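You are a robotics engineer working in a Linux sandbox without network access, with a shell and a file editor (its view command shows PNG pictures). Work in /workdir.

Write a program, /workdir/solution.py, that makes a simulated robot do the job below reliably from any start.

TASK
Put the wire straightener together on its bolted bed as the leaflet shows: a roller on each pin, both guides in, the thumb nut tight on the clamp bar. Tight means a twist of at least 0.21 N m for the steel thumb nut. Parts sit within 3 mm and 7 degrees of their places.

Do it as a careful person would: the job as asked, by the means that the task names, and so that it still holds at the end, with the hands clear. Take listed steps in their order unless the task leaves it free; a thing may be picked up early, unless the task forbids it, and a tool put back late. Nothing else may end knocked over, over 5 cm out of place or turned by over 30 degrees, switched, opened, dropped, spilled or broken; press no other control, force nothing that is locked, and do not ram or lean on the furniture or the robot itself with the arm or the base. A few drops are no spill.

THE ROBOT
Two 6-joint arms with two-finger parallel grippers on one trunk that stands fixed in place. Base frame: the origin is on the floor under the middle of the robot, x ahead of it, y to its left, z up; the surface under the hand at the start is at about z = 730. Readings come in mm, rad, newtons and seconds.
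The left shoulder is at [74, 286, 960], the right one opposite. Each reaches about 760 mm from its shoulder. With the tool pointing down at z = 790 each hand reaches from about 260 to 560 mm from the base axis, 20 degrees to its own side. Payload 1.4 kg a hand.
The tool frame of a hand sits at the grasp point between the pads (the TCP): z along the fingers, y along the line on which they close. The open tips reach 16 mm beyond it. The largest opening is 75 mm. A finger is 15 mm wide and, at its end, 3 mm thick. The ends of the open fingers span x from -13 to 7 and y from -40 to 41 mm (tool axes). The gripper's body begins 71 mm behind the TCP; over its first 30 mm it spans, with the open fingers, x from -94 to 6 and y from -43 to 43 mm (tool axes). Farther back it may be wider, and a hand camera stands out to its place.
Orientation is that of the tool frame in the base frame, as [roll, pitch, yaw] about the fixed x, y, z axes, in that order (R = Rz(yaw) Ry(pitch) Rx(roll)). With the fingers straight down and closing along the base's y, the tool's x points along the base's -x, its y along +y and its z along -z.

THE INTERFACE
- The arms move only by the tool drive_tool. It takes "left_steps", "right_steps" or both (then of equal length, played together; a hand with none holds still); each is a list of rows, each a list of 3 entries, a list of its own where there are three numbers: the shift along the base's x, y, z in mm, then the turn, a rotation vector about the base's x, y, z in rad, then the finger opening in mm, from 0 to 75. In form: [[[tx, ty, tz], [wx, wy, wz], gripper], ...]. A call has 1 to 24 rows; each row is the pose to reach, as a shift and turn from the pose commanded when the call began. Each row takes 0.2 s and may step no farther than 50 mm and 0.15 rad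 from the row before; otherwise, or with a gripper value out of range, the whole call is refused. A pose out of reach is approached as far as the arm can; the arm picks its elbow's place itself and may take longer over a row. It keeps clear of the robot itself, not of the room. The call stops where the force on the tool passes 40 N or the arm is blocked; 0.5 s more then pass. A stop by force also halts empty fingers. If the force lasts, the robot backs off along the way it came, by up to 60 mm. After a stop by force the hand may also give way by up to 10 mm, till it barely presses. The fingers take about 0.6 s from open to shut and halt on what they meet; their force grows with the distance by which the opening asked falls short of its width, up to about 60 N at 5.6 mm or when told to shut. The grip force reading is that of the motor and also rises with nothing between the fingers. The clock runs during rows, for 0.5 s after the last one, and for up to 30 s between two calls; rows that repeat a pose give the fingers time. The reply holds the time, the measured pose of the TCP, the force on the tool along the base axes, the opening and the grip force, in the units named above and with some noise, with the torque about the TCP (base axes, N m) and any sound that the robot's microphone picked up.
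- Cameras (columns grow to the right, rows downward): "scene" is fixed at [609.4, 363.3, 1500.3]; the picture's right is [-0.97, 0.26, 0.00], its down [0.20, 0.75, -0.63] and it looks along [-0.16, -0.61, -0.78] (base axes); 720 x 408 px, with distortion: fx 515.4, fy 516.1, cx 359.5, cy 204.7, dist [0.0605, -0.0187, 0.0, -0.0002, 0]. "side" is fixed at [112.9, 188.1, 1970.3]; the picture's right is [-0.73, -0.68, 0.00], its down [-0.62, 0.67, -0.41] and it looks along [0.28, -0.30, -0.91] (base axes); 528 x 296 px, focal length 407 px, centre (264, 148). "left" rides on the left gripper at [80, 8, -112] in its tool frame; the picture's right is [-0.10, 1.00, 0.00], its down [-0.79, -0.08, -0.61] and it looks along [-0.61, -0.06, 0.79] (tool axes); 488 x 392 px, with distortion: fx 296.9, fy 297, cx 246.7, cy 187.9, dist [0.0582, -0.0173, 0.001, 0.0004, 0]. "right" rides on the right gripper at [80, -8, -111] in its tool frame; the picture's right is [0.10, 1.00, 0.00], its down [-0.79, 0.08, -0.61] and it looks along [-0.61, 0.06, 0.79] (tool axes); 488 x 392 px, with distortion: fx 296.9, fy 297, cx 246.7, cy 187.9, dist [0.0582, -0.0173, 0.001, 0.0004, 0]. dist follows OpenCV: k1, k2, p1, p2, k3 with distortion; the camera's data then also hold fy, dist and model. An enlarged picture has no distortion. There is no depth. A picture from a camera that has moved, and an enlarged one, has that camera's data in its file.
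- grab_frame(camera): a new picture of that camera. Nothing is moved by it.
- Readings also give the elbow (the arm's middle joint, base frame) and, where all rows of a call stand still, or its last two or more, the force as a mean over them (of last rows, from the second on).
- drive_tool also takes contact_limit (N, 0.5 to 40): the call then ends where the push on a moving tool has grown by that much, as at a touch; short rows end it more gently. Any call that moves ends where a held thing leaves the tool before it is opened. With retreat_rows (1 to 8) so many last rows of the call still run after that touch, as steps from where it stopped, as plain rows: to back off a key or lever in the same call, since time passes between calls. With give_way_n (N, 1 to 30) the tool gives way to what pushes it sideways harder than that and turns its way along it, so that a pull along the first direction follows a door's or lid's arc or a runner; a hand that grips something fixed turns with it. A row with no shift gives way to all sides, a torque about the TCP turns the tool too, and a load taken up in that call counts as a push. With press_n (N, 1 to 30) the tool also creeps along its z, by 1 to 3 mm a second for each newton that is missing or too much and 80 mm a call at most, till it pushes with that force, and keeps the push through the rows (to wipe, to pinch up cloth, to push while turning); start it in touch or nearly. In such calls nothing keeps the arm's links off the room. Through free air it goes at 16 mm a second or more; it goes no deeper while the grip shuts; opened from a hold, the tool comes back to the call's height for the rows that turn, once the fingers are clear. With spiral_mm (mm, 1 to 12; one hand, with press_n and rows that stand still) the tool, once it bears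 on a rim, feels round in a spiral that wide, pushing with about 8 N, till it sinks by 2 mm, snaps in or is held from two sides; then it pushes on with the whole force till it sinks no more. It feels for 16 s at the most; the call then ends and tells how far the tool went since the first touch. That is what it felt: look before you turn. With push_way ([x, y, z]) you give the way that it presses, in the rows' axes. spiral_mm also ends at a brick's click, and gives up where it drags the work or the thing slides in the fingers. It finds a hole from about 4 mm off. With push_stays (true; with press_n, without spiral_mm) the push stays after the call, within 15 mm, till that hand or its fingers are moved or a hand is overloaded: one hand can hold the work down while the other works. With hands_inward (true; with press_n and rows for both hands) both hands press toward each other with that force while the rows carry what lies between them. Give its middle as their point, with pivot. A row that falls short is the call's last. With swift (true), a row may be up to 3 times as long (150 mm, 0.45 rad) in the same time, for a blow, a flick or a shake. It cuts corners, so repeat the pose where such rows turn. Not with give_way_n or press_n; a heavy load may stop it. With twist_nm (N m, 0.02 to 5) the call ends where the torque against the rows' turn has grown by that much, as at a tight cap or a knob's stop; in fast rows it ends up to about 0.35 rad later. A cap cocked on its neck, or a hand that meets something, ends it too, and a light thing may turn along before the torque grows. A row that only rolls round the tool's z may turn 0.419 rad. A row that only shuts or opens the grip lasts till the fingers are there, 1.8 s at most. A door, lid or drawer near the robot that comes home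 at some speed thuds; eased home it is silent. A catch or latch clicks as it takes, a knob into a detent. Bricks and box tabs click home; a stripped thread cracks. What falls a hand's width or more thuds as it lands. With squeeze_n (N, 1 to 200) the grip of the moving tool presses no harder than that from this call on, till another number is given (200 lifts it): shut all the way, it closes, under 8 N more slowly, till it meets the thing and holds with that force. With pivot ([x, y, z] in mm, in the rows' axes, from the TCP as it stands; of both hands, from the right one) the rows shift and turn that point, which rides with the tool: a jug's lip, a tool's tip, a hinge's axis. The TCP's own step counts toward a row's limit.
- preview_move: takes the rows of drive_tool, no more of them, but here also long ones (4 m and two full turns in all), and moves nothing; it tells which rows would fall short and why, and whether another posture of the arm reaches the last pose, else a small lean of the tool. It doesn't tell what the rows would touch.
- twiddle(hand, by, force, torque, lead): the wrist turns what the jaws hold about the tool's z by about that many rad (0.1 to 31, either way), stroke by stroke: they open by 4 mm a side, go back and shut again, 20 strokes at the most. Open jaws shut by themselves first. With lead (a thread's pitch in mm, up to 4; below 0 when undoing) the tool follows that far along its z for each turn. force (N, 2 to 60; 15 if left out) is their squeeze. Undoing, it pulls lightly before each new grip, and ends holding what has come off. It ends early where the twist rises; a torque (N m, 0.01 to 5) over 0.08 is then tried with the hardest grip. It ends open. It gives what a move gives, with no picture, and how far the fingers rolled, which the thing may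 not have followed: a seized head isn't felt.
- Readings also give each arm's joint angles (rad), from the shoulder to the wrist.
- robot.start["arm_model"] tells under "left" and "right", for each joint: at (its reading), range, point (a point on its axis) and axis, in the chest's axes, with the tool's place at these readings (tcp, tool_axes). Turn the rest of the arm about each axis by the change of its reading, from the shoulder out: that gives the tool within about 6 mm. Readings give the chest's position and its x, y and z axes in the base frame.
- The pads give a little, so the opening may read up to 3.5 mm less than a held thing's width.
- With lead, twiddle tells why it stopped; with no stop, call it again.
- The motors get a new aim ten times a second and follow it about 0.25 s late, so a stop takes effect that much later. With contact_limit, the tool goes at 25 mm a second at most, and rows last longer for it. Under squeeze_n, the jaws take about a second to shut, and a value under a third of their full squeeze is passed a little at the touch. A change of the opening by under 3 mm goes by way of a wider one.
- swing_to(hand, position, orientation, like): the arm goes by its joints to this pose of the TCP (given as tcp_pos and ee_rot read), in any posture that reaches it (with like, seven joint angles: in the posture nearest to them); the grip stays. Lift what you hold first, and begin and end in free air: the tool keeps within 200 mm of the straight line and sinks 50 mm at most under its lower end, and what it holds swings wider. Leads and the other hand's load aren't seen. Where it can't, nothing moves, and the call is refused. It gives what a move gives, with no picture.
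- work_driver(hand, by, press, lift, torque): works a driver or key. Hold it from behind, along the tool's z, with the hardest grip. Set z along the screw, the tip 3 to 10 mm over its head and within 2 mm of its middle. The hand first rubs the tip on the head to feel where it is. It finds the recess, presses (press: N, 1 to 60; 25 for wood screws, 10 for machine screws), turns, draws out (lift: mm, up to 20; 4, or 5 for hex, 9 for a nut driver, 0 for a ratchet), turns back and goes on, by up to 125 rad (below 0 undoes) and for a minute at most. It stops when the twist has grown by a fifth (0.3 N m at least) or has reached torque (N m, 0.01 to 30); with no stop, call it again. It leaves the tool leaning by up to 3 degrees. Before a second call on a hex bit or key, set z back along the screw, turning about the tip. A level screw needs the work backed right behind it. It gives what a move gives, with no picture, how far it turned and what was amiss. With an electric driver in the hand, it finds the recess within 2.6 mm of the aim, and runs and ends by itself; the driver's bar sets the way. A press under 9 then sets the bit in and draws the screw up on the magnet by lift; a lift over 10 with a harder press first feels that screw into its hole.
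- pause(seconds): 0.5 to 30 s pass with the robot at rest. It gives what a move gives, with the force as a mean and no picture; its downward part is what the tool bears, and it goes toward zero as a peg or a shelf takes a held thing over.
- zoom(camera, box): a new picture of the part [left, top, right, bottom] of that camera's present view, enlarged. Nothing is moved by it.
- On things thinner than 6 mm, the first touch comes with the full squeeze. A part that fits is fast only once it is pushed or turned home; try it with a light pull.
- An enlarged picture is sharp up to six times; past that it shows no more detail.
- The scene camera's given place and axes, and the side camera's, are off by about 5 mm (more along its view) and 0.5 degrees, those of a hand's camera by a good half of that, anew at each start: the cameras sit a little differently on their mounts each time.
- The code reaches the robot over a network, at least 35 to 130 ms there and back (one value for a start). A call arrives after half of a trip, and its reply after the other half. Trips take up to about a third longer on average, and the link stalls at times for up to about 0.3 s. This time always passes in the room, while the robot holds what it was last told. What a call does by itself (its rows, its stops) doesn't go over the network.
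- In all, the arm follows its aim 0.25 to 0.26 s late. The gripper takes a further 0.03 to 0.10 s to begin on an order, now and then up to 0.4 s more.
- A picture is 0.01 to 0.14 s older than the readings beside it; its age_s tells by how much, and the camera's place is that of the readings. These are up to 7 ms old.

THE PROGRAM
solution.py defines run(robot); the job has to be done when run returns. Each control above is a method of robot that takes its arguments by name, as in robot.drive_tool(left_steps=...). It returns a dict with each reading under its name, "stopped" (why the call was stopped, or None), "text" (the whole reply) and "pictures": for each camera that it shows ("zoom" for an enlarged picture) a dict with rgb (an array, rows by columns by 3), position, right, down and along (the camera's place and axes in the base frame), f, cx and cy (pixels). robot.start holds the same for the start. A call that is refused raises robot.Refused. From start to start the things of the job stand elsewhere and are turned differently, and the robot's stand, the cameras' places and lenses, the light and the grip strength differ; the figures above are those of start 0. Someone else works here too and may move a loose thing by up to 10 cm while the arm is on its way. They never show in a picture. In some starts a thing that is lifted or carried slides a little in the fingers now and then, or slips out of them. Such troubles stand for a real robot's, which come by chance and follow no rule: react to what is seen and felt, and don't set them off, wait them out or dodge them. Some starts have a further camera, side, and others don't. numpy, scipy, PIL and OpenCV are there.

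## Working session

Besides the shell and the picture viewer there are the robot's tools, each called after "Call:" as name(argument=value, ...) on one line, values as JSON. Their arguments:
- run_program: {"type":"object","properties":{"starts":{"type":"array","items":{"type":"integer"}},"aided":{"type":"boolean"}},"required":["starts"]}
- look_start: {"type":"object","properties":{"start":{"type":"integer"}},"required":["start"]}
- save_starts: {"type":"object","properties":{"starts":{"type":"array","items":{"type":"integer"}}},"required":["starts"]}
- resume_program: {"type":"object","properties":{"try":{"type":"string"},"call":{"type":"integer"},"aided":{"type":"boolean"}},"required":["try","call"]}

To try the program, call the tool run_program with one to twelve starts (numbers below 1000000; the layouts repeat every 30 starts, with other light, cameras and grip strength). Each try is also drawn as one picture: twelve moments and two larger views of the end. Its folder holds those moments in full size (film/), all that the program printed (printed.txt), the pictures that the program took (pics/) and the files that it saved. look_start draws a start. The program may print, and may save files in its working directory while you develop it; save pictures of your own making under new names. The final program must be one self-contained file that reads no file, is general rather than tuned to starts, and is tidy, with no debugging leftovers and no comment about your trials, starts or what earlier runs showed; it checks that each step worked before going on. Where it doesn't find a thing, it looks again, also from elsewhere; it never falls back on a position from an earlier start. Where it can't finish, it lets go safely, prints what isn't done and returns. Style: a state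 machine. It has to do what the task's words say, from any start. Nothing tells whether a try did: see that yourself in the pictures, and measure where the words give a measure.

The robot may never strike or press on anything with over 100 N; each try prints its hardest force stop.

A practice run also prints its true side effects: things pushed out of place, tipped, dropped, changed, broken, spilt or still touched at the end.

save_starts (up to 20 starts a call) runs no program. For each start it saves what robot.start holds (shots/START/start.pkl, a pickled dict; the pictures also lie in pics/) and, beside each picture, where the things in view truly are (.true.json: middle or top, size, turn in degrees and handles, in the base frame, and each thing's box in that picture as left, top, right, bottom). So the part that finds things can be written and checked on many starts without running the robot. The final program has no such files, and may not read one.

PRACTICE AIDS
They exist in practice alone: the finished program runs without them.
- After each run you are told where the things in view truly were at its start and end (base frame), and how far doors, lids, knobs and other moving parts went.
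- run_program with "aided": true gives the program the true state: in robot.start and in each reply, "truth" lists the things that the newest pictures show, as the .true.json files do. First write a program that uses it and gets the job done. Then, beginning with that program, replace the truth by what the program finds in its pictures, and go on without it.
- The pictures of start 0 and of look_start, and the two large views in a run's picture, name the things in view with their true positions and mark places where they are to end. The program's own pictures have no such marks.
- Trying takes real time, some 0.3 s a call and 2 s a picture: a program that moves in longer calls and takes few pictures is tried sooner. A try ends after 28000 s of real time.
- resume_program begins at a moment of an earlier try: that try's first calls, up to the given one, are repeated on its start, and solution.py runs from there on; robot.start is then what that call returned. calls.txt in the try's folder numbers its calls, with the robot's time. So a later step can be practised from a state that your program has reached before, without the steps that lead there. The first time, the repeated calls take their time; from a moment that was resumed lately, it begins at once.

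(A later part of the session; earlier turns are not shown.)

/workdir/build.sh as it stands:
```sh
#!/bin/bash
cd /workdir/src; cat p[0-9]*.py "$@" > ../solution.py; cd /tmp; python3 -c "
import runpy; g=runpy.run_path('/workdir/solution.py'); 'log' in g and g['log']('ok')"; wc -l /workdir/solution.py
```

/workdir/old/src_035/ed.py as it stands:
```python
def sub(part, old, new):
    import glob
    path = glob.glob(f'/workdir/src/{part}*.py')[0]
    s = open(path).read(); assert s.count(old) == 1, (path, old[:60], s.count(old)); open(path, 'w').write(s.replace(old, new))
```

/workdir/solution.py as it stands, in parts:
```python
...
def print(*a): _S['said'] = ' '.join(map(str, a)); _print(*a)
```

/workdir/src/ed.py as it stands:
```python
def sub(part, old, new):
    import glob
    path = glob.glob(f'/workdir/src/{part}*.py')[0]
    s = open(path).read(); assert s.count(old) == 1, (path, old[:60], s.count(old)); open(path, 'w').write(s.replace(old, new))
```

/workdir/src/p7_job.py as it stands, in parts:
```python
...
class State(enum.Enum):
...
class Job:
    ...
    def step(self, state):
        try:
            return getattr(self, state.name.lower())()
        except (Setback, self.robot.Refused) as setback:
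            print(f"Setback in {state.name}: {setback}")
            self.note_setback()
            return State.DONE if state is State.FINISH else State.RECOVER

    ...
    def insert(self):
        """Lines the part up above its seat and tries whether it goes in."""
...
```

```bash
cd /workdir && awk '$1>=320 && $1<=332' runs/036_start37/log.txt | cut -c1-230; echo; awk '$1>=76 && $1<=110' runs/036_start33/log.txt | grep -v camera | cut -c1-200 | head -50
```

```text
 320  657.1   fingers 41 -> 40.9 0.2 N, hand moved [-0.6 1.5 -0.3 | 1.0 -0.8 -2.1]
 321  658.4   glide l (35.3 6.2 71.5 yaw 126 lean 52.9) miss [0.5 0.3 -4.1 | 0.0 0.2 -0.0] F [ 0.6  0.1 -2.1] gap 40.9
 322  659.8   glide l (35.3 6.2 85.2 yaw 126 lean 52.9) miss [-0.1 2.0 -2.2 | 0.6 0.5 0.4] F [ 0.7 -1.1 -1.7] gap 40.9
 322  659.8   PLAN thumb nut left cost 0.0 width 30 pick (31.8 3.6 58.1 yaw 150 lean 53.0) place (31.8 3.6 58.1 yaw 150 lean 53.0) seat
 322  659.8 CHOOSE cpu 39
 322  659.8   PLAN pin left cost 1.9 width 10 pick (-140.5 -168.7 57.6 yaw 120 lean 35.0) place (-10.9 28.1 57.1 yaw 150 lean 34.9) seat
 322  659.8 APPROACH cpu 41
 323  665.1   travel l (-150.8 -150.8 87.1 yaw 120 lean 35.0) miss [-1.1 -0.4 2.6 | -0.3 -0.0 0.1] F [-1.3  1.3 -0.3] gap 17.9
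 324  665.1   locate pin pic 325 score 0.53 [-1.6 0.2 0.9 | -0.1 0.1 -0.4] (-139.9 -172.3 34.3 yaw 80 lean 0.2)
 324  665.1    truth [-142.1 -177.4   33. ] yaw -100 tilt 0
 324  665.1 GRASP cpu 42
 325  666.9   glide l (-142.0 -168.4 78.4 yaw 120 lean 35.0) miss [-1.1 -0.4 1.0 | -0.3 -0.1 0.2] F [-1.1  2.1  0.5] gap 17.9
 326  666.9   locate pin pic 327 score 0.63 [-0.9 0.3 0.6 | -0.1 0.0 -0.1] (-140.8 -171.9 34.9 yaw 80 lean 0.3)
 327  668.4   glide l (-143.0 -168.1 75.0 yaw 119 lean 35.0) miss [0.6 1.3 0.6 | 0.2 -0.2 0.3] F [-1.6  1.7  0.7] gap 17.9
 328  670.2   glide l (-143.0 -168.1 59.0 yaw 119 lean 35.0) miss [-0.6 1.5 -1.5 | 0.4 0.1 -0.1] F [-2.6  3.   0.2] gap 17.9
 329  671.5   glide l (-143.0 -168.1 59.0 yaw 119 lean 35.0) miss [3.1 -4.8 6.3 | -0.9 -0.5 -0.1] F [-3.9  5.3  0.7] gap 17.9
 329  671.5   SETBACK Setback in GRASP: the hand does not get down to the pin truth [-142.1 -177.4   33. ] yaw -100 tilt 0
 329  671.5 RECOVER cpu 42
 330  672.5   fingers 17.978400639207393 -> 17.9 0.0 N, hand moved [0.0 0.0 0.0 | 0.0 -0.0 -0.0]
 331  673.5   glide l (-140.0 -172.7 75.2 yaw 119 lean 36.0) miss [1.2 0.4 -2.2 | 0.2 0.0 0.1] F [-0.5  0.3 -1.6] gap 17.9
 332  675.0   glide l (-140.0 -172.7 87.0 yaw 119 lean 36.0) miss [-0.7 1.0 -1.8 | 0.1 0.2 -0.1] F [ 2.1 -4.2 -1.2] gap 17.9
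 332  675.0 SURVEY cpu 42

  76  135.3   glide l (-2.2 64.8 52.9 yaw 150 lean 19.9) miss [-0.0 0.7 0.5 | -0.1 -0.2 0.1] F [ 3.6 -2.2 -2.6] gap 0.0
  77  137.0   glide l (-2.2 64.8 87.4 yaw 150 lean 19.9) miss [-1.8 0.4 -0.8 | 0.4 0.5 0.0] F [-0.2  0.3 -1.3] gap 0.0
  78  138.4   fingers 75 -> 74.7 0.1 N, hand moved [-1.7 0.6 1.1 | -0.1 0.1 -0.2]
  78  138.4 CHECK cpu 21
  80  138.4   SEAT block pic 81 sup 0.68 shown 0.66 [-0.4 -0.3 0.2 | 0.1 -0.2 0.1] ev 51 True truth [ 4.4  1.6 18. ] yaw -90 tilt 0
  80  138.4 CHOOSE cpu 22
  80  138.4   PLAN clamp bar left cost 5.6 width 22 pick (-285.6 -142.2 20.3 yaw 94 lean 35.0) place (33.6 0.0 48.4 yaw -180 lean 35.0) seat
  80  138.4 APPROACH cpu 22
  81  143.2   travel l (-282.1 -95.5 87.1 yaw 94 lean 35.0) miss [0.8 1.6 0.7 | -0.1 -0.1 0.2] F [ 1.2 -2.6 -1.5] gap 30.1
  82  143.2   locate clamp bar pic 83 score 0.82 [-0.7 -4.4 6.3 | -0.1 0.0 0.2] (-285.9 -150.9 12.2 yaw 4 lean 0.0)
  82  143.2    truth [-281.7 -145.2    6. ] yaw 4 tilt 0
  82  143.2 GRASP cpu 22
  83  145.7   glide l (-286.2 -146.6 41.1 yaw 94 lean 35.0) miss [0.4 -4.1 1.1 | -0.7 -0.4 -0.5] F [-0.7  4.1  0.7] gap 30.1
  84  145.7   locate clamp bar pic 85 score 0.12 [7.4 0.4 -0.9 | 0.0 -0.0 -4.5] (-278.5 -150.5 11.3 yaw -0 lean 0.0)
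  84  145.7   SETBACK Setback in GRASP: the clamp bar is not where it was truth [-202.6 -160.7    6. ] yaw -4 tilt 0
  84  145.7 RECOVER cpu 22
  85  147.0   fingers 29.700307447669445 -> 30.1 0.1 N, hand moved [0.6 -0.1 -0.4 | 0.1 -0.2 0.0]
  86  148.0   glide l (-285.8 -150.7 52.2 yaw 93 lean 35.8) miss [-0.7 0.5 -2.6 | 0.4 0.3 -0.1] F [ 1.3 -0.7 -0.8] gap 30.1
  87  149.6   glide l (-281.7 -150.6 87.1 yaw 93 lean 35.8) miss [-2.4 0.9 -0.2 | 0.2 0.1 0.1] F [-0.1 -0.8 -2.1] gap 30.1
  87  149.6 SURVEY cpu 22
  89  155.9   travel l (-259.6 321.0 265.0 yaw -180 lean 0.0) miss [-1.6 1.2 -0.2 | 0.1 0.4 0.0] F [1.2 0.4 0.2] gap 75.0
  90  157.7   travel r (-255.9 -279.0 265.0 yaw -180 lean 0.0) miss [0.5 1.2 0.0 | 0.1 -0.5 -0.4] F [ 1.4 -1.3  0.4] gap 75.0
  95  157.7   leads bar -206,-162,6 0.81; missing clamp bar
  95  157.7   things rac -44,-205,12 0.75; ree -131,313,9 0.69; ree 5,-260,10 0.49; pin -6,-207,32 0.71; pin 32,-210,32 0.71; pin -82,-203,32 0.70; pin -44,-205,32 0.70; pin -120,-200,32 0.69; rol -89
  95  157.7 CHOOSE cpu 23
  95  157.7 CONFIRM cpu 23
  96  164.8   travel l (-460.8 519.7 265.0 yaw -90 lean 0.0) miss [-0.7 2.3 -0.3 | 0.3 0.2 -0.1] F [-0.2 -0.3 -1.4] gap 75.0
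  97  167.6   travel r (-241.3 -156.1 101.5 yaw 170 lean 5.0) miss [-1.1 -0.3 -0.9 | -0.0 0.0 0.3] F [ 0.4 -0.1  2.3] gap 75.0
  99  172.0   travel r (-223.7 -193.5 101.5 yaw -120 lean 5.0) miss [0.2 -0.6 -0.5 | -0.0 0.1 -0.8] F [-1.9  0.5  1.5] gap 75.0
 100  172.0   BOTH bar z 6 axis z 1.00 x 0 -> 0.82 (-207.7 -162.6 6.3 yaw -4 lean 0.1)
 100  172.0   BOTH bar z 11 axis z 0.00 x 1 -> 0.34 (-214.5 -166.8 11.5 yaw 161 lean 89.9)
 100  172.0   CONFIRMED bar -208,-163,6 0.82;truth [-202.6 -160.7    6. ] yaw -4 tilt 0
 100  172.0 CHOOSE cpu 25
 100  172.0   PLAN clamp bar right cost 2.2 width 22 pick (-208.0 -166.1 21.0 yaw -94 lean 30.0) place (34.5 0.0 48.7 yaw -180 lean 30.0) seat
 100  172.0 APPROACH cpu 25
 101  176.4   travel r (-210.9 -204.3 87.3 yaw -94 lean 30.0) miss [-0.3 -0.1 0.9 | -0.4 -0.2 -0.0] F [ 1.8  0.1 -0.2] gap 29.4
 102  176.4   locate clamp bar pic 103 score 0.80 [0.3 0.1 0.3 | -0.1 0.0 -0.0] (-207.4 -162.5 6.6 yaw -4 lean 0.2)
 102  176.4    truth [-202.6 -160.7    6. ] yaw -4 tilt 0
 102  176.4 GRASP cpu 25
 103  179.0   glide r (-207.6 -166.0 35.8 yaw -94 lean 29.9) miss [-0.4 -0.5 -1.1 | 0.2 0.2 0.3] F [ 0.1 -0.1  1.5] gap 29.4
 104  179.0   locate clamp bar pic 105 score 0.82 [0.0 0.1 -0.9 | -0.0 0.0 -0.3] (-207.4 -162.4 5.7 yaw -5 lean 0.2)
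 105  180.4   glide r (-207.6 -166.0 31.0 yaw -95 lean 30.1) miss [-1.1 0.5 0.3 | 0.1 0.2 0.1] F [-0.9  0.6  0.9] gap 29.4
 106  182.1   glide r (-207.6 -166.0 20.4 yaw -95 lean 30.1) miss [-0.0 0.7 -1.1 | 0.2 0.1 0.2] F [0.  0.3 1.6] gap 29.4
 107  183.3   fingers 0 -> 21.2 60.1 N, hand moved [0.2 -0.1 0.2 | 0.0 -0.2 -0.0]
 108  185.1   glide r (-207.6 -165.9 89.6 yaw -95 lean 29.9) miss [2.3 0.9 1.2 | 0.3 -0.7 -0.1] F [-0.4 -0.4 -2.4] gap 3.2
 108  185.1 CARRY cpu 25
 108  185.1   SETBACK Setback in CARRY: the clamp bar slipped out truth [-202.6 -156.7    6. ] yaw -19 tilt 0
 108  185.1 RECOVER cpu 25
 109  186.4   fingers 9.2 -> 10.1 0.0 N, hand moved [-0.4 -0.1 1.1 | -0.1 0.4 -0.0]
 110  187.6   glide r (-205.9 -165.2 101.9 yaw -95 lean 30.1) miss [-0.2 0.1 0.8 | 0.0 0.1 0.2] F [ 0.4  1.3 -1.4] gap 10.1
```

```bash
cd /workdir && python3 - <<'E'
import sys; sys.path.insert(0,'src')
from ed import sub
sub('p7','''MOST_MISSES = 12 ''','''MOST_STEPS = 1000                           # of the state machine, for the whole job
MOST_MISSES = 12 ''')
sub('p7','''        state = State.LOCATE
        while state is not State.DONE:
            state = self.step(state)
''','''        state = State.LOCATE
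        for _ in range(MOST_STEPS):
            state = self.step(state)
            if state is State.DONE:
                return
        self.step(State.FINISH)
''')
sub('p7','''        except (Setback, self.robot.Refused) as setback:''','''        except (Setback, self.robot.Refused, ValueError, cv2.error) as setback:''')
sub('p7','''        seat = self.next_seat
        nut = seat.thing
''','''        seat = self.next_seat
        nut, seat.checked = seat.thing, False
''')
sub('p7','''                    self.tight, nut.pose = True, seat.pose
''','''                    self.tight, seat.checked, nut.pose = True, True, seat.pose
''')
E
sed -n '/def finish/,/return State.DONE/p' src/p7_job.py; ./build.sh; grep -n -i -E "debug|trial|start [0-9]|run [0-9]|TODO|open\(|pickle" solution.py
```

```text
    def finish(self):
        """Tells what is not done, and takes the hands clear."""
        for seat in self.seats:
            if not seat.checked:
                print(f"Not done: a {seat.kind.name} is not in its place.")
        if not self.tight:
            print("Not done: the thumb nut is not tight.")
        for arm in self.arms if self.room else ():
            if arm.parked is None:
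                self.let_go(arm, arm.opening or arm.gap + RELEASE_ROOM, 10)
                self.park(arm, arm.rests[-1])
        return State.DONE
2610 /workdir/solution.py
```

Call:
run_program(starts=[20,21,22,23,24], aided=false)

```text
start 20: the program ran to its end; ended at 1098 s after 696 calls; force stops 0; side effects: none; picture: runs/037_start20/film.png
truly, at the start (base frame, mm): slide block middle [366.0, -31.0, 738.0], turned 21.0 degrees; axle pin middle [466.0, -334.0, 763.0], turned -94.0 degrees; grooved roller middle [454.0, -461.0, 737.0], turned -104.0 degrees; axle pin middle [503.0, -337.0, 763.0], turned -94.0 degrees; grooved roller middle [371.0, -329.0, 737.0], turned 137.0 degrees; axle pin middle [541.0, -339.0, 763.0], turned -94.0 degrees; grooved roller middle [671.0, -203.0, 737.0], turned -64.0 degrees; axle pin middle [579.0, -342.0, 763.0], turned -94.0 degrees; grooved roller middle [579.0, -493.0, 737.0], turned 1.0 degrees; axle pin middle [617.0, -345.0, 763.0], turned -94.0 degrees; grooved roller middle [625.0, -428.0, 737.0], turned -177.0 degrees; wire guide middle [289.0, -372.0, 748.0], turned 88.0 degrees; wire guide middle [440.0, -124.0, 748.0], turned -151.0 degrees; clamp bar middle [459.0, -185.0, 736.0], turned 85.0 degrees; steel thumb nut middle [551.0, -415.0, 737.0], turned 15.0 degrees; copper reel middle [440.0, 195.0, 740.0], turned -90.0 degrees
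truly, at the end (base frame, mm): slide block middle [572.0, -121.0, 748.0], turned -90.0 degrees; axle pin middle [534.0, -120.0, 761.0], turned -57.0 degrees; grooved roller middle [563.0, -95.0, 763.0], turned -84.0 degrees; axle pin middle [563.0, -147.0, 761.0], turned -69.0 degrees; grooved roller middle [563.0, -147.0, 763.0], turned 167.0 degrees; axle pin middle [563.0, -95.0, 761.0], turned -67.0 degrees; grooved roller middle [533.0, -68.0, 763.0], turned -78.0 degrees; axle pin middle [533.0, -172.0, 761.0], turned -78.0 degrees; grooved roller middle [534.0, -120.0, 763.0], turned 11.0 degrees; axle pin middle [533.0, -68.0, 761.0], turned -61.0 degrees; grooved roller middle [533.0, -172.0, 763.0], turned -148.0 degrees; wire guide middle [548.0, -21.0, 758.0], turned -90.0 degrees; wire guide middle [548.0, -219.0, 758.0], turned -90.0 degrees; clamp bar middle [608.0, -121.0, 762.0], turned 90.0 degrees; steel thumb nut middle [608.0, -120.0, 775.0], turned 18.0 degrees; brown reel box inner wall middle [318.0, 430.0, 731.0], turned to -0.0 degrees (shut 90.0, open 0.0)
truly, parts that move: brown reel box left front ear turns from 90 (shut) to 0 (open) degrees: -0 at the start, -0 to -0 on the way, -0 at the end; brown reel box inner wall turns from 90 (shut) to 0 (open) degrees: -0 at the start, -0 to -0 on the way, -0 at the end; brown reel box right front ear turns from 90 (shut) to 0 (open) degrees: -0 at the start, -0 to -0 on the way, -0 at the end
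Setback in CARRY: the thumb nut slipped out
Setback in GRASP: the roller is not where it was

start 21: the program ran to its end; ended at 944 s after 633 calls; force stops 0; side effects: none; picture: runs/037_start21/film.png
truly, at the start (base frame, mm): slide block middle [426.0, 120.0, 738.0], turned -142.0 degrees; axle pin middle [352.0, -222.0, 763.0], turned -96.0 degrees; grooved roller middle [409.0, -135.0, 737.0], turned 59.0 degrees; axle pin middle [390.0, -226.0, 763.0], turned -96.0 degrees; grooved roller middle [262.0, -172.0, 737.0], turned -172.0 degrees; axle pin middle [428.0, -230.0, 763.0], turned -96.0 degrees; grooved roller middle [484.0, -325.0, 737.0], turned 170.0 degrees; axle pin middle [465.0, -234.0, 763.0], turned -96.0 degrees; grooved roller middle [549.0, -347.0, 737.0], turned -84.0 degrees; axle pin middle [503.0, -239.0, 763.0], turned -96.0 degrees; grooved roller middle [377.0, -367.0, 737.0], turned 95.0 degrees; wire guide middle [554.0, -283.0, 748.0], turned -18.0 degrees; wire guide middle [387.0, -58.0, 748.0], turned 147.0 degrees; clamp bar middle [285.0, -299.0, 736.0], turned 20.0 degrees; steel thumb nut middle [280.0, -70.0, 737.0], turned -7.0 degrees; pin rack middle [428.0, -230.0, 743.0], turned -96.0 degrees
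truly, at the end (base frame, mm): slide block middle [522.0, -70.0, 748.0], turned -90.0 degrees; axle pin middle [483.0, -18.0, 761.0], turned -83.0 degrees; grooved roller middle [483.0, -71.0, 763.0], turned 39.0 degrees; axle pin middle [484.0, -122.0, 761.0], turned -77.0 degrees; grooved roller middle [483.0, -18.0, 763.0], turned 98.0 degrees; axle pin middle [483.0, -70.0, 761.0], turned -70.0 degrees; grooved roller middle [513.0, -44.0, 763.0], turned 180.0 degrees; axle pin middle [514.0, -96.0, 761.0], turned -79.0 degrees; grooved roller middle [484.0, -122.0, 763.0], turned -53.0 degrees; axle pin middle [513.0, -44.0, 761.0], turned -68.0 degrees; grooved roller middle [514.0, -95.0, 763.0], turned 126.0 degrees; wire guide middle [498.0, 29.0, 758.0], turned 90.0 degrees; wire guide middle [498.0, -169.0, 758.0], turned 90.0 degrees; clamp bar middle [558.0, -70.0, 762.0], turned 90.0 degrees; steel thumb nut middle [558.0, -70.0, 775.0], turned -39.0 degrees; brown reel box inner wall middle [268.0, 480.0, 731.0], turned to -0.0 degrees (shut 90.0, open 0.0)
truly, parts that move: brown reel box inner wall turns from 90 (shut) to 0 (open) degrees: -0 at the start, -0 to -0 on the way, -0 at the end; brown reel box right front ear turns from 90 (shut) to 0 (open) degrees: -0 at the start, -0 to -0 on the way, -0 at the end

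start 22: the program ran to its end; ended at 1301 s after 864 calls; force stops 0; side effects: none; picture: runs/037_start22/film.png
truly, at the start (base frame, mm): slide block middle [682.0, 181.0, 738.0], turned 103.0 degrees; axle pin middle [463.0, -193.0, 763.0], turned -89.0 degrees; grooved roller middle [497.0, -281.0, 737.0], turned 34.0 degrees; axle pin middle [501.0, -192.0, 763.0], turned -89.0 degrees; grooved roller middle [424.0, -368.0, 737.0], turned -155.0 degrees; axle pin middle [539.0, -192.0, 763.0], turned -89.0 degrees; grooved roller middle [393.0, -260.0, 737.0], turned 63.0 degrees; axle pin middle [577.0, -191.0, 763.0], turned -89.0 degrees; grooved roller middle [611.0, -360.0, 737.0], turned 54.0 degrees; axle pin middle [615.0, -191.0, 763.0], turned -89.0 degrees; grooved roller middle [316.0, -282.0, 737.0], turned -127.0 degrees; wire guide middle [383.0, -111.0, 748.0], turned -6.0 degrees; wire guide middle [428.0, -36.0, 748.0], turned 126.0 degrees; clamp bar middle [589.0, -285.0, 736.0], turned -41.0 degrees; steel thumb nut middle [444.0, 100.0, 737.0], turned -168.0 degrees; pin rack middle [539.0, -192.0, 743.0], turned -89.0 degrees
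truly, at the end (base frame, mm): slide block middle [573.0, -21.0, 748.0], turned -90.0 degrees; axle pin middle [564.0, 5.0, 761.0], turned -83.0 degrees; grooved roller middle [565.0, -47.0, 763.0], turned 53.0 degrees; axle pin middle [534.0, -20.0, 761.0], turned -76.0 degrees; grooved roller middle [534.0, -72.0, 763.0], turned -116.0 degrees; axle pin middle [534.0, -72.0, 761.0], turned -71.0 degrees; grooved roller middle [533.0, -20.0, 763.0], turned 72.0 degrees; axle pin middle [564.0, -46.0, 761.0], turned -70.0 degrees; grooved roller middle [565.0, 5.0, 763.0], turned 85.0 degrees; axle pin middle [533.0, 32.0, 761.0], turned -59.0 degrees; grooved roller middle [533.0, 32.0, 763.0], turned -114.0 degrees; wire guide middle [549.0, 79.0, 758.0], turned 90.0 degrees; wire guide middle [548.0, -119.0, 758.0], turned 89.0 degrees; clamp bar middle [608.0, -21.0, 762.0], turned -87.0 degrees; steel thumb nut middle [608.0, -20.0, 775.0], turned 155.0 degrees; brown reel box inner wall middle [318.0, 530.0, 731.0], turned to -0.0 degrees (shut 90.0, open 0.0)
truly, parts that move: brown reel box inner wall turns from 90 (shut) to 0 (open) degrees: -0 at the start, -0 to -0 on the way, -0 at the end
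Setback in GRASP: the fingers missed the slide block
Setback in APPROACH: the roller is not where it was

start 23: the program ran to its end; ended at 1014 s after 660 calls; force stops 0; side effects: none; picture: runs/037_start23/film.png
truly, at the start (base frame, mm): slide block middle [321.0, -122.0, 738.0], turned 23.0 degrees; axle pin middle [456.0, -205.0, 763.0], turned -89.0 degrees; grooved roller middle [651.0, -137.0, 737.0], turned 7.0 degrees; axle pin middle [494.0, -204.0, 763.0], turned -89.0 degrees; grooved roller middle [394.0, -346.0, 737.0], turned 7.0 degrees; axle pin middle [531.0, -203.0, 763.0], turned -89.0 degrees; grooved roller middle [463.0, -387.0, 737.0], turned -7.0 degrees; axle pin middle [569.0, -202.0, 763.0], turned -89.0 degrees; grooved roller middle [578.0, -398.0, 737.0], turned -174.0 degrees; axle pin middle [607.0, -201.0, 763.0], turned -89.0 degrees; grooved roller middle [494.0, -319.0, 737.0], turned -76.0 degrees; wire guide middle [660.0, -234.0, 748.0], turned -148.0 degrees; wire guide middle [455.0, 31.0, 748.0], turned -32.0 degrees; clamp bar middle [468.0, -49.0, 736.0], turned 45.0 degrees; steel thumb nut middle [673.0, 10.0, 737.0], turned 150.0 degrees; pin rack middle [531.0, -203.0, 743.0], turned -89.0 degrees
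truly, at the end (base frame, mm): slide block middle [573.0, -21.0, 748.0], turned -90.0 degrees; axle pin middle [564.0, 6.0, 761.0], turned -74.0 degrees; grooved roller middle [533.0, 32.0, 763.0], turned 28.0 degrees; axle pin middle [563.0, -47.0, 761.0], turned -75.0 degrees; grooved roller middle [563.0, -47.0, 763.0], turned 47.0 degrees; axle pin middle [533.0, -20.0, 761.0], turned -76.0 degrees; grooved roller middle [533.0, -20.0, 763.0], turned 12.0 degrees; axle pin middle [533.0, -72.0, 761.0], turned -76.0 degrees; grooved roller middle [533.0, -72.0, 763.0], turned -127.0 degrees; axle pin middle [533.0, 32.0, 761.0], turned -75.0 degrees; grooved roller middle [564.0, 6.0, 763.0], turned -47.0 degrees; wire guide middle [548.0, 79.0, 758.0], turned -91.0 degrees; wire guide middle [548.0, -119.0, 758.0], turned -91.0 degrees; clamp bar middle [607.0, -20.0, 762.0], turned 90.0 degrees; steel thumb nut middle [608.0, -20.0, 775.0], turned -176.0 degrees; brown reel box inner wall middle [318.0, 530.0, 731.0], turned to -0.0 degrees (shut 90.0, open 0.0)
truly, parts that move: brown reel box inner wall turns from 90 (shut) to 0 (open) degrees: -0 at the start, -0 to -0 on the way, -0 at the end; brown reel box right front ear turns from 90 (shut) to 0 (open) degrees: -0 at the start, -0 to -0 on the way, -0 at the end; brown reel box front wall turns from 90 (shut) to 0 (open) degrees: -0 at the start, -0 to -0 on the way, -0 at the end
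Setback in CARRY: stopped in row 10 (right hand): the held thing left the tool; the commanded pose is now the measured one

start 24: the program ran to its end; ended at 1182 s after 712 calls; force stops 0; side effects: none; picture: runs/037_start24/film.png
truly, at the start (base frame, mm): slide block middle [460.0, 73.0, 738.0], turned 157.0 degrees; axle pin middle [376.0, -263.0, 763.0], turned -104.0 degrees; grooved roller middle [373.0, -111.0, 737.0], turned 64.0 degrees; axle pin middle [413.0, -273.0, 763.0], turned -104.0 degrees; grooved roller middle [644.0, -439.0, 737.0], turned -21.0 degrees; axle pin middle [450.0, -282.0, 763.0], turned -104.0 degrees; grooved roller middle [488.0, -181.0, 737.0], turned -147.0 degrees; axle pin middle [487.0, -292.0, 763.0], turned -104.0 degrees; grooved roller middle [729.0, -452.0, 737.0], turned 95.0 degrees; axle pin middle [524.0, -301.0, 763.0], turned -104.0 degrees; grooved roller middle [465.0, -455.0, 737.0], turned 42.0 degrees; wire guide middle [606.0, -339.0, 748.0], turned 84.0 degrees; wire guide middle [654.0, 9.0, 748.0], turned -91.0 degrees; clamp bar middle [460.0, -17.0, 736.0], turned 152.0 degrees; steel thumb nut middle [273.0, -199.0, 737.0], turned 153.0 degrees; pin rack middle [450.0, -282.0, 743.0], turned -104.0 degrees
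truly, at the end (base frame, mm): slide block middle [572.0, -120.0, 748.0], turned -90.0 degrees; axle pin middle [534.0, -172.0, 761.0], turned -89.0 degrees; grooved roller middle [563.0, -146.0, 763.0], turned 43.0 degrees; axle pin middle [534.0, -120.0, 761.0], turned -89.0 degrees; grooved roller middle [534.0, -172.0, 763.0], turned 14.0 degrees; axle pin middle [563.0, -146.0, 761.0], turned -89.0 degrees; grooved roller middle [534.0, -120.0, 763.0], turned -138.0 degrees; axle pin middle [563.0, -93.0, 761.0], turned -79.0 degrees; grooved roller middle [534.0, -68.0, 763.0], turned 113.0 degrees; axle pin middle [533.0, -68.0, 761.0], turned -79.0 degrees; grooved roller middle [564.0, -93.0, 763.0], turned 102.0 degrees; wire guide middle [549.0, -219.0, 758.0], turned 90.0 degrees; wire guide middle [549.0, -21.0, 758.0], turned -90.0 degrees; clamp bar middle [609.0, -120.0, 762.0], turned 91.0 degrees; steel thumb nut middle [608.0, -120.0, 775.0], turned 103.0 degrees; pin rack middle [450.0, -282.0, 743.0], turned -104.0 degrees
truly, parts that move: brown reel box right lid wing turns from 90 (shut) to 0 (open) degrees: 0 at the start, 0 to 0 on the way, 0 at the end
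Setback in CARRY: the roller slipped out
Setback in GRASP: stopped in row 6 (right hand): the held thing left the tool; the commanded pose is now the measured one
```

```bash
cd /workdir && cp solution.py old/solution_037.py && cp -r src old/src_037 && cmp solution.py runs/037_start24/solution.py && ls runs/037_start20 runs/037_start20/film && sed -n 255,275p runs/037_start20/calls.txt | cut -c1-250; python3 -c "
from PIL import Image
import glob
for f in sorted(glob.glob('runs/037_start20/film/*'))[-3:]: print(f, Image.open(f).size)
print(Image.open('runs/037_start20/film.png').size)"
```

```text
runs/037_start20:
calls.txt
film
film.png
pics
printed.txt
solution.py

runs/037_start20/film:
00_0s.png
01_36s.png
02_94s.png
03_135s.png
04_185s.png
05_260s.png
06_401s.png
07_563s.png
08_700s.png
09_819s.png
10_984s.png
11_1098s.png
255 412.8 s drive_tool
256 414.1 s drive_tool
257 419.2 s drive_tool
258 420.4 s drive_tool
259 425.8 s drive_tool
260 427.0 s drive_tool
261 432.2 s drive_tool
262 432.3 s grab_frame
263 432.5 s zoom
264 433.7 s drive_tool
265 439.1 s drive_tool
266 440.1 s drive_tool
267 445.3 s drive_tool
268 446.5 s drive_tool
269 452.0 s drive_tool
270 453.2 s drive_tool
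271 458.4 s drive_tool
272 459.7 s drive_tool
273 465.1 s drive_tool
274 466.1 s drive_tool
275 471.3 s drive_tool
runs/037_start20/film/09_819s.png (640, 400)
runs/037_start20/film/10_984s.png (640, 400)
runs/037_start20/film/11_1098s.png (640, 400)
(1280, 1000)
```

View /workdir/runs/037_start22/film.png

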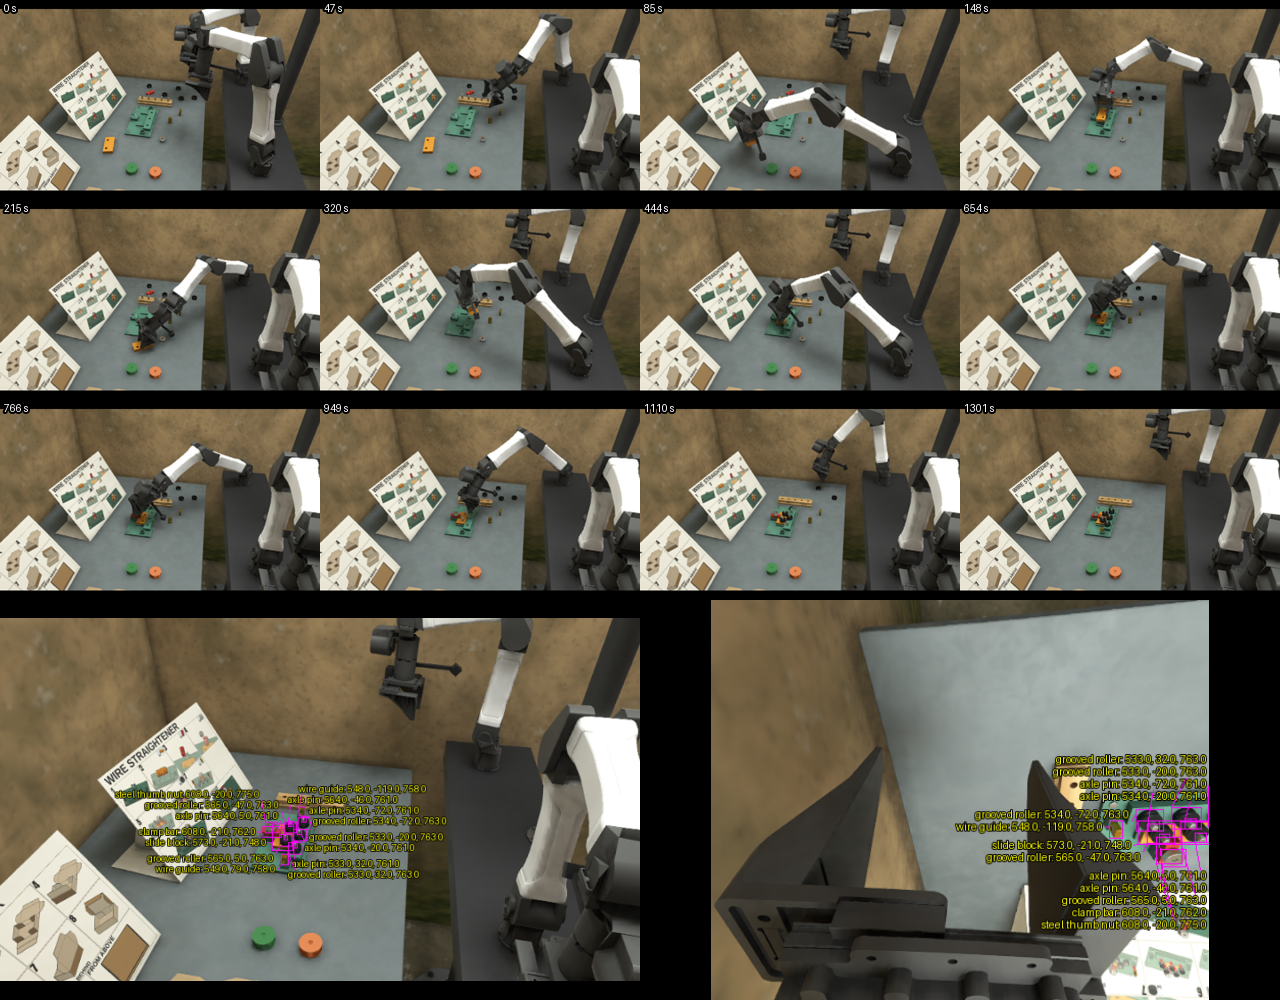

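Call:
run_program(starts=[25,26,27,28,29], aided=false)

```text
start 25: the program ran to its end; ended at 975 s after 628 calls; force stops 0; side effects: none; picture: runs/038_start25/film.png
truly, at the start (base frame, mm): slide block middle [409.0, 47.0, 738.0], turned -22.0 degrees; axle pin middle [478.0, -169.0, 763.0], turned -105.0 degrees; grooved roller middle [497.0, -273.0, 737.0], turned -104.0 degrees; axle pin middle [515.0, -178.0, 763.0], turned -105.0 degrees; grooved roller middle [446.0, -70.0, 737.0], turned -163.0 degrees; axle pin middle [551.0, -188.0, 763.0], turned -105.0 degrees; grooved roller middle [367.0, -353.0, 737.0], turned -8.0 degrees; axle pin middle [588.0, -198.0, 763.0], turned -105.0 degrees; grooved roller middle [363.0, -186.0, 737.0], turned 82.0 degrees; axle pin middle [625.0, -208.0, 763.0], turned -105.0 degrees; grooved roller middle [430.0, -301.0, 737.0], turned 12.0 degrees; wire guide middle [645.0, 181.0, 748.0], turned -102.0 degrees; wire guide middle [575.0, 214.0, 748.0], turned -9.0 degrees; clamp bar middle [362.0, -97.0, 736.0], turned 141.0 degrees; steel thumb nut middle [655.0, -319.0, 737.0], turned -79.0 degrees; pin rack middle [551.0, -188.0, 743.0], turned -105.0 degrees
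truly, at the end (base frame, mm): slide block middle [573.0, -20.0, 748.0], turned -90.0 degrees; axle pin middle [533.0, -20.0, 761.0], turned -87.0 degrees; grooved roller middle [563.0, -46.0, 763.0], turned -85.0 degrees; axle pin middle [534.0, -72.0, 761.0], turned -99.0 degrees; grooved roller middle [533.0, -20.0, 763.0], turned -174.0 degrees; axle pin middle [564.0, -46.0, 761.0], turned -77.0 degrees; grooved roller middle [534.0, -72.0, 763.0], turned 32.0 degrees; axle pin middle [564.0, 6.0, 761.0], turned -80.0 degrees; grooved roller middle [533.0, 32.0, 763.0], turned 63.0 degrees; axle pin middle [533.0, 32.0, 761.0], turned -79.0 degrees; grooved roller middle [564.0, 6.0, 763.0], turned 42.0 degrees; wire guide middle [548.0, -119.0, 758.0], turned -90.0 degrees; wire guide middle [548.0, 79.0, 758.0], turned -90.0 degrees; clamp bar middle [608.0, -21.0, 762.0], turned -88.0 degrees; steel thumb nut middle [608.0, -20.0, 775.0], turned -60.0 degrees; brown reel box inner wall middle [318.0, 530.0, 731.0], turned to -0.0 degrees (shut 90.0, open 0.0)
truly, parts that move: brown reel box inner wall turns from 90 (shut) to 0 (open) degrees: -0 at the start, -0 to -0 on the way, -0 at the end; brown reel box front wall turns from 90 (shut) to 0 (open) degrees: -0 at the start, -0 to -0 on the way, -0 at the end; brown reel box right front ear turns from 90 (shut) to 0 (open) degrees: -0 at the start, -0 to -0 on the way, -0 at the end
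Setback in GRASP: the clamp bar is not where it was

start 26: the program ran to its end; ended at 1175 s after 666 calls; force stops 0; side effects: none; picture: runs/038_start26/film.png
truly, at the start (base frame, mm): slide block middle [302.0, 175.0, 738.0], turned -146.0 degrees; axle pin middle [486.0, 50.0, 763.0], turned -36.0 degrees; grooved roller middle [474.0, 352.0, 737.0], turned 74.0 degrees; axle pin middle [509.0, 80.0, 763.0], turned -36.0 degrees; grooved roller middle [560.0, 6.0, 737.0], turned 12.0 degrees; axle pin middle [531.0, 111.0, 763.0], turned -36.0 degrees; grooved roller middle [676.0, 9.0, 737.0], turned 108.0 degrees; axle pin middle [553.0, 142.0, 763.0], turned -36.0 degrees; grooved roller middle [522.0, -67.0, 737.0], turned 168.0 degrees; axle pin middle [575.0, 173.0, 763.0], turned -36.0 degrees; grooved roller middle [401.0, 108.0, 737.0], turned -17.0 degrees; wire guide middle [634.0, 118.0, 748.0], turned -72.0 degrees; wire guide middle [425.0, -23.0, 748.0], turned -160.0 degrees; clamp bar middle [214.0, 226.0, 736.0], turned 179.0 degrees; steel thumb nut middle [606.0, -103.0, 737.0], turned 163.0 degrees; pin rack middle [531.0, 111.0, 743.0], turned -36.0 degrees
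truly, at the end (base frame, mm): slide block middle [419.0, 250.0, 748.0], turned -44.0 degrees; axle pin middle [394.0, 261.0, 761.0], turned -8.0 degrees; grooved roller middle [432.0, 225.0, 763.0], turned 15.0 degrees; axle pin middle [432.0, 225.0, 761.0], turned -27.0 degrees; grooved roller middle [391.0, 222.0, 763.0], turned 55.0 degrees; axle pin middle [391.0, 222.0, 761.0], turned -17.0 degrees; grooved roller middle [429.0, 185.0, 763.0], turned 118.0 degrees; axle pin middle [429.0, 185.0, 761.0], turned -38.0 degrees; grooved roller middle [354.0, 259.0, 763.0], turned 167.0 degrees; axle pin middle [354.0, 259.0, 761.0], turned -57.0 degrees; grooved roller middle [395.0, 261.0, 763.0], turned 4.0 degrees; wire guide middle [472.0, 163.0, 758.0], turned -45.0 degrees; wire guide middle [332.0, 302.0, 758.0], turned -45.0 degrees; clamp bar middle [443.0, 275.0, 762.0], turned 134.0 degrees; steel thumb nut middle [444.0, 275.0, 775.0], turned -146.0 degrees; brown reel box right side middle [38.0, 481.0, 731.0], turned to 0.0 degrees (shut 90.0, open 0.0)
truly, parts that move: brown reel box right side turns from 90 (shut) to 0 (open) degrees: 0 at the start, 0 to 0 on the way, 0 at the end; brown reel box right back ear turns from 90 (shut) to 0 (open) degrees: 0 at the start, 0 to 0 on the way, 0 at the end
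Setback in GRASP: the roller is not where it was

start 27: the program ran to its end; ended at 781 s after 423 calls; force stops 4, the hardest at 56 N; side effects: none; picture: runs/038_start27/film.png
truly, at the start (base frame, mm): slide block middle [503.0, 178.0, 738.0], turned -164.0 degrees; axle pin middle [397.0, -191.0, 763.0], turned -94.0 degrees; grooved roller middle [448.0, -372.0, 737.0], turned 18.0 degrees; axle pin middle [435.0, -193.0, 763.0], turned -94.0 degrees; grooved roller middle [573.0, -276.0, 737.0], turned 157.0 degrees; axle pin middle [473.0, -196.0, 763.0], turned -94.0 degrees; grooved roller middle [322.0, -160.0, 737.0], turned 51.0 degrees; axle pin middle [511.0, -198.0, 763.0], turned -94.0 degrees; grooved roller middle [267.0, -228.0, 737.0], turned 161.0 degrees; axle pin middle [549.0, -200.0, 763.0], turned -94.0 degrees; grooved roller middle [302.0, -331.0, 737.0], turned 71.0 degrees; wire guide middle [183.0, -45.0, 748.0], turned 136.0 degrees; wire guide middle [343.0, -6.0, 748.0], turned -74.0 degrees; clamp bar middle [268.0, 6.0, 736.0], turned 170.0 degrees; steel thumb nut middle [320.0, -389.0, 737.0], turned -113.0 degrees; copper reel middle [340.0, 295.0, 740.0], turned -90.0 degrees
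truly, at the end (base frame, mm): slide block middle [473.0, -20.0, 748.0], turned -90.0 degrees; axle pin middle [397.0, -191.0, 763.0], turned -94.0 degrees; grooved roller middle [448.0, -372.0, 737.0], turned 18.0 degrees; axle pin middle [435.0, -193.0, 763.0], turned -94.0 degrees; grooved roller middle [573.0, -276.0, 737.0], turned 157.0 degrees; axle pin middle [473.0, -196.0, 763.0], turned -94.0 degrees; grooved roller middle [322.0, -160.0, 737.0], turned 51.0 degrees; axle pin middle [511.0, -198.0, 763.0], turned -94.0 degrees; grooved roller middle [267.0, -228.0, 737.0], turned 161.0 degrees; axle pin middle [549.0, -200.0, 763.0], turned -94.0 degrees; grooved roller middle [302.0, -331.0, 737.0], turned 71.0 degrees; wire guide middle [183.0, -45.0, 748.0], turned 136.0 degrees; wire guide middle [343.0, -6.0, 748.0], turned -74.0 degrees; clamp bar middle [508.0, -19.0, 762.0], turned 87.0 degrees; steel thumb nut middle [508.0, -20.0, 782.0], turned 150.0 degrees; brown reel box inner wall middle [218.0, 530.0, 731.0], turned to -0.0 degrees (shut 90.0, open 0.0)
truly, parts that move: brown reel box inner wall turns from 90 (shut) to 0 (open) degrees: -0 at the start, -0 to -0 on the way, -0 at the end
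Setback in CARRY: stopped in row 9 (right hand): the held thing left the tool; the commanded pose is now the measured one
Setback in CHECK: the thumb nut is not in its place
Setback in CARRY: the thumb nut slipped out
Setback in TIGHTEN: stopped in row 20 (right hand): the held thing left the tool; the commanded pose is now the measured one
Setback in TIGHTEN: the right arm falls short
Setback in SURVEY: the right arm falls short
Setback in SURVEY: the right arm falls short
Setback in CHECK: the right arm falls short
Setback in TIGHTEN: stopped in row 3 (right hand): the force on the tool passed its limit at 50 N (the readings are from after the stop); the commanded pose is now the measured one
Setback in SURVEY: the right arm falls short
Setback in TIGHTEN: stopped in row 3 (right hand): the force on the tool passed its limit at 56 N (the readings are from after the stop); the commanded pose is now the measured one
Setback in SURVEY: the right arm falls short
Setback in TIGHTEN: stopped in row 4 (right hand): the force on the tool passed its limit at 42 N (the readings are from after the stop); the commanded pose is now the measured one
Setback in SURVEY: the right arm falls short
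Setback in TIGHTEN: stopped in row 3 (right hand): the force on the tool passed its limit at 56 N (the readings are from after the stop); the commanded pose is now the measured one
Setback in SURVEY: the right arm falls short
Not done: a thumb nut is not in its place.
Not done: a pin is not in its place.
Not done: a pin is not in its place.
Not done: a pin is not in its place.
Not done: a pin is not in its place.
Not done: a pin is not in its place.
Not done: a roller is not in its place.
Not done: a roller is not in its place.
Not done: a roller is not in its place.
Not done: a roller is not in its place.
Not done: a roller is not in its place.
Not done: a guide is not in its place.
Not done: a guide is not in its place.
Not done: the thumb nut is not tight.
Setback in FINISH: the right arm falls short

start 28: the program ran to its end; ended at 1179 s after 782 calls; force stops 0; side effects: none; picture: runs/038_start28/film.png
truly, at the start (base frame, mm): slide block middle [440.0, -57.0, 738.0], turned 140.0 degrees; axle pin middle [448.0, -286.0, 763.0], turned -74.0 degrees; grooved roller middle [677.0, -300.0, 737.0], turned -86.0 degrees; axle pin middle [485.0, -276.0, 763.0], turned -74.0 degrees; grooved roller middle [516.0, -453.0, 737.0], turned -168.0 degrees; axle pin middle [521.0, -266.0, 763.0], turned -74.0 degrees; grooved roller middle [311.0, -397.0, 737.0], turned -89.0 degrees; axle pin middle [558.0, -255.0, 763.0], turned -74.0 degrees; grooved roller middle [653.0, -383.0, 737.0], turned 147.0 degrees; axle pin middle [594.0, -245.0, 763.0], turned -74.0 degrees; grooved roller middle [379.0, -325.0, 737.0], turned -100.0 degrees; wire guide middle [570.0, 156.0, 748.0], turned 156.0 degrees; wire guide middle [692.0, 14.0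, 748.0], turned 87.0 degrees; clamp bar middle [351.0, -178.0, 736.0], turned 34.0 degrees; steel thumb nut middle [326.0, -269.0, 737.0], turned -178.0 degrees; pin rack middle [521.0, -266.0, 743.0], turned -74.0 degrees
truly, at the end (base frame, mm): slide block middle [573.0, -71.0, 748.0], turned -90.0 degrees; axle pin middle [533.0, -70.0, 761.0], turned -51.0 degrees; grooved roller middle [533.0, -18.0, 763.0], turned -66.0 degrees; axle pin middle [564.0, -97.0, 761.0], turned -50.0 degrees; grooved roller middle [534.0, -122.0, 763.0], turned -149.0 degrees; axle pin middle [564.0, -45.0, 761.0], turned -37.0 degrees; grooved roller middle [564.0, -97.0, 763.0], turned 11.0 degrees; axle pin middle [534.0, -122.0, 761.0], turned -60.0 degrees; grooved roller middle [533.0, -70.0, 763.0], turned 167.0 degrees; axle pin middle [533.0, -18.0, 761.0], turned -51.0 degrees; grooved roller middle [564.0, -44.0, 763.0], turned -81.0 degrees; wire guide middle [548.0, -169.0, 758.0], turned 91.0 degrees; wire guide middle [549.0, 29.0, 758.0], turned 90.0 degrees; clamp bar middle [609.0, -70.0, 762.0], turned 91.0 degrees; steel thumb nut middle [608.0, -70.0, 775.0], turned 138.0 degrees; brown reel box inner wall middle [318.0, 480.0, 731.0], turned to -0.0 degrees (shut 90.0, open 0.0)
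truly, parts that move: brown reel box inner wall turns from 90 (shut) to 0 (open) degrees: -0 at the start, -0 to -0 on the way, -0 at the end; brown reel box right back ear turns from 90 (shut) to 0 (open) degrees: 0 at the start, 0 to 0 on the way, 0 at the end
Setback in INSERT: the roller does not go in

start 29: the program ran to its end; ended at 943 s after 564 calls; force stops 0; side effects: none; picture: runs/038_start29/film.png
truly, at the start (base frame, mm): slide block middle [355.0, 58.0, 738.0], turned 38.0 degrees; axle pin middle [320.0, -317.0, 763.0], turned -82.0 degrees; grooved roller middle [292.0, -113.0, 737.0], turned 129.0 degrees; axle pin middle [358.0, -312.0, 763.0], turned -82.0 degrees; grooved roller middle [504.0, -457.0, 737.0], turned 90.0 degrees; axle pin middle [396.0, -307.0, 763.0], turned -82.0 degrees; grooved roller middle [446.0, -408.0, 737.0], turned 157.0 degrees; axle pin middle [433.0, -302.0, 763.0], turned -82.0 degrees; grooved roller middle [366.0, -119.0, 737.0], turned 1.0 degrees; axle pin middle [471.0, -297.0, 763.0], turned -82.0 degrees; grooved roller middle [570.0, -294.0, 737.0], turned -79.0 degrees; wire guide middle [200.0, -262.0, 748.0], turned 112.0 degrees; wire guide middle [581.0, -115.0, 748.0], turned 59.0 degrees; clamp bar middle [345.0, -470.0, 736.0], turned 10.0 degrees; steel thumb nut middle [206.0, -161.0, 737.0], turned -98.0 degrees; pin rack middle [396.0, -307.0, 743.0], turned -82.0 degrees
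truly, at the end (base frame, mm): slide block middle [473.0, -120.0, 748.0], turned -90.0 degrees; axle pin middle [434.0, -68.0, 761.0], turned 5.0 degrees; grooved roller middle [433.0, -172.0, 763.0], turned 83.0 degrees; axle pin middle [433.0, -172.0, 761.0], turned -53.0 degrees; grooved roller middle [464.0, -94.0, 763.0], turned 111.0 degrees; axle pin middle [433.0, -120.0, 761.0], turned -54.0 degrees; grooved roller middle [464.0, -146.0, 763.0], turned -175.0 degrees; axle pin middle [464.0, -146.0, 761.0], turned -46.0 degrees; grooved roller middle [433.0, -120.0, 763.0], turned -7.0 degrees; axle pin middle [464.0, -94.0, 761.0], turned -38.0 degrees; grooved roller middle [433.0, -68.0, 763.0], turned -59.0 degrees; wire guide middle [448.0, -21.0, 758.0], turned 90.0 degrees; wire guide middle [448.0, -219.0, 758.0], turned 88.0 degrees; clamp bar middle [509.0, -120.0, 762.0], turned 90.0 degrees; steel thumb nut middle [508.0, -120.0, 775.0], turned 18.0 degrees; brown reel box inner wall middle [218.0, 430.0, 731.0], turned to -0.0 degrees (shut 90.0, open 0.0)
truly, parts that move: brown reel box inner wall turns from 90 (shut) to 0 (open) degrees: -0 at the start, -0 to -0 on the way, -0 at the end; brown reel box right front ear turns from 90 (shut) to 0 (open) degrees: -0 at the start, -0 to -0 on the way, -0 at the end
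```

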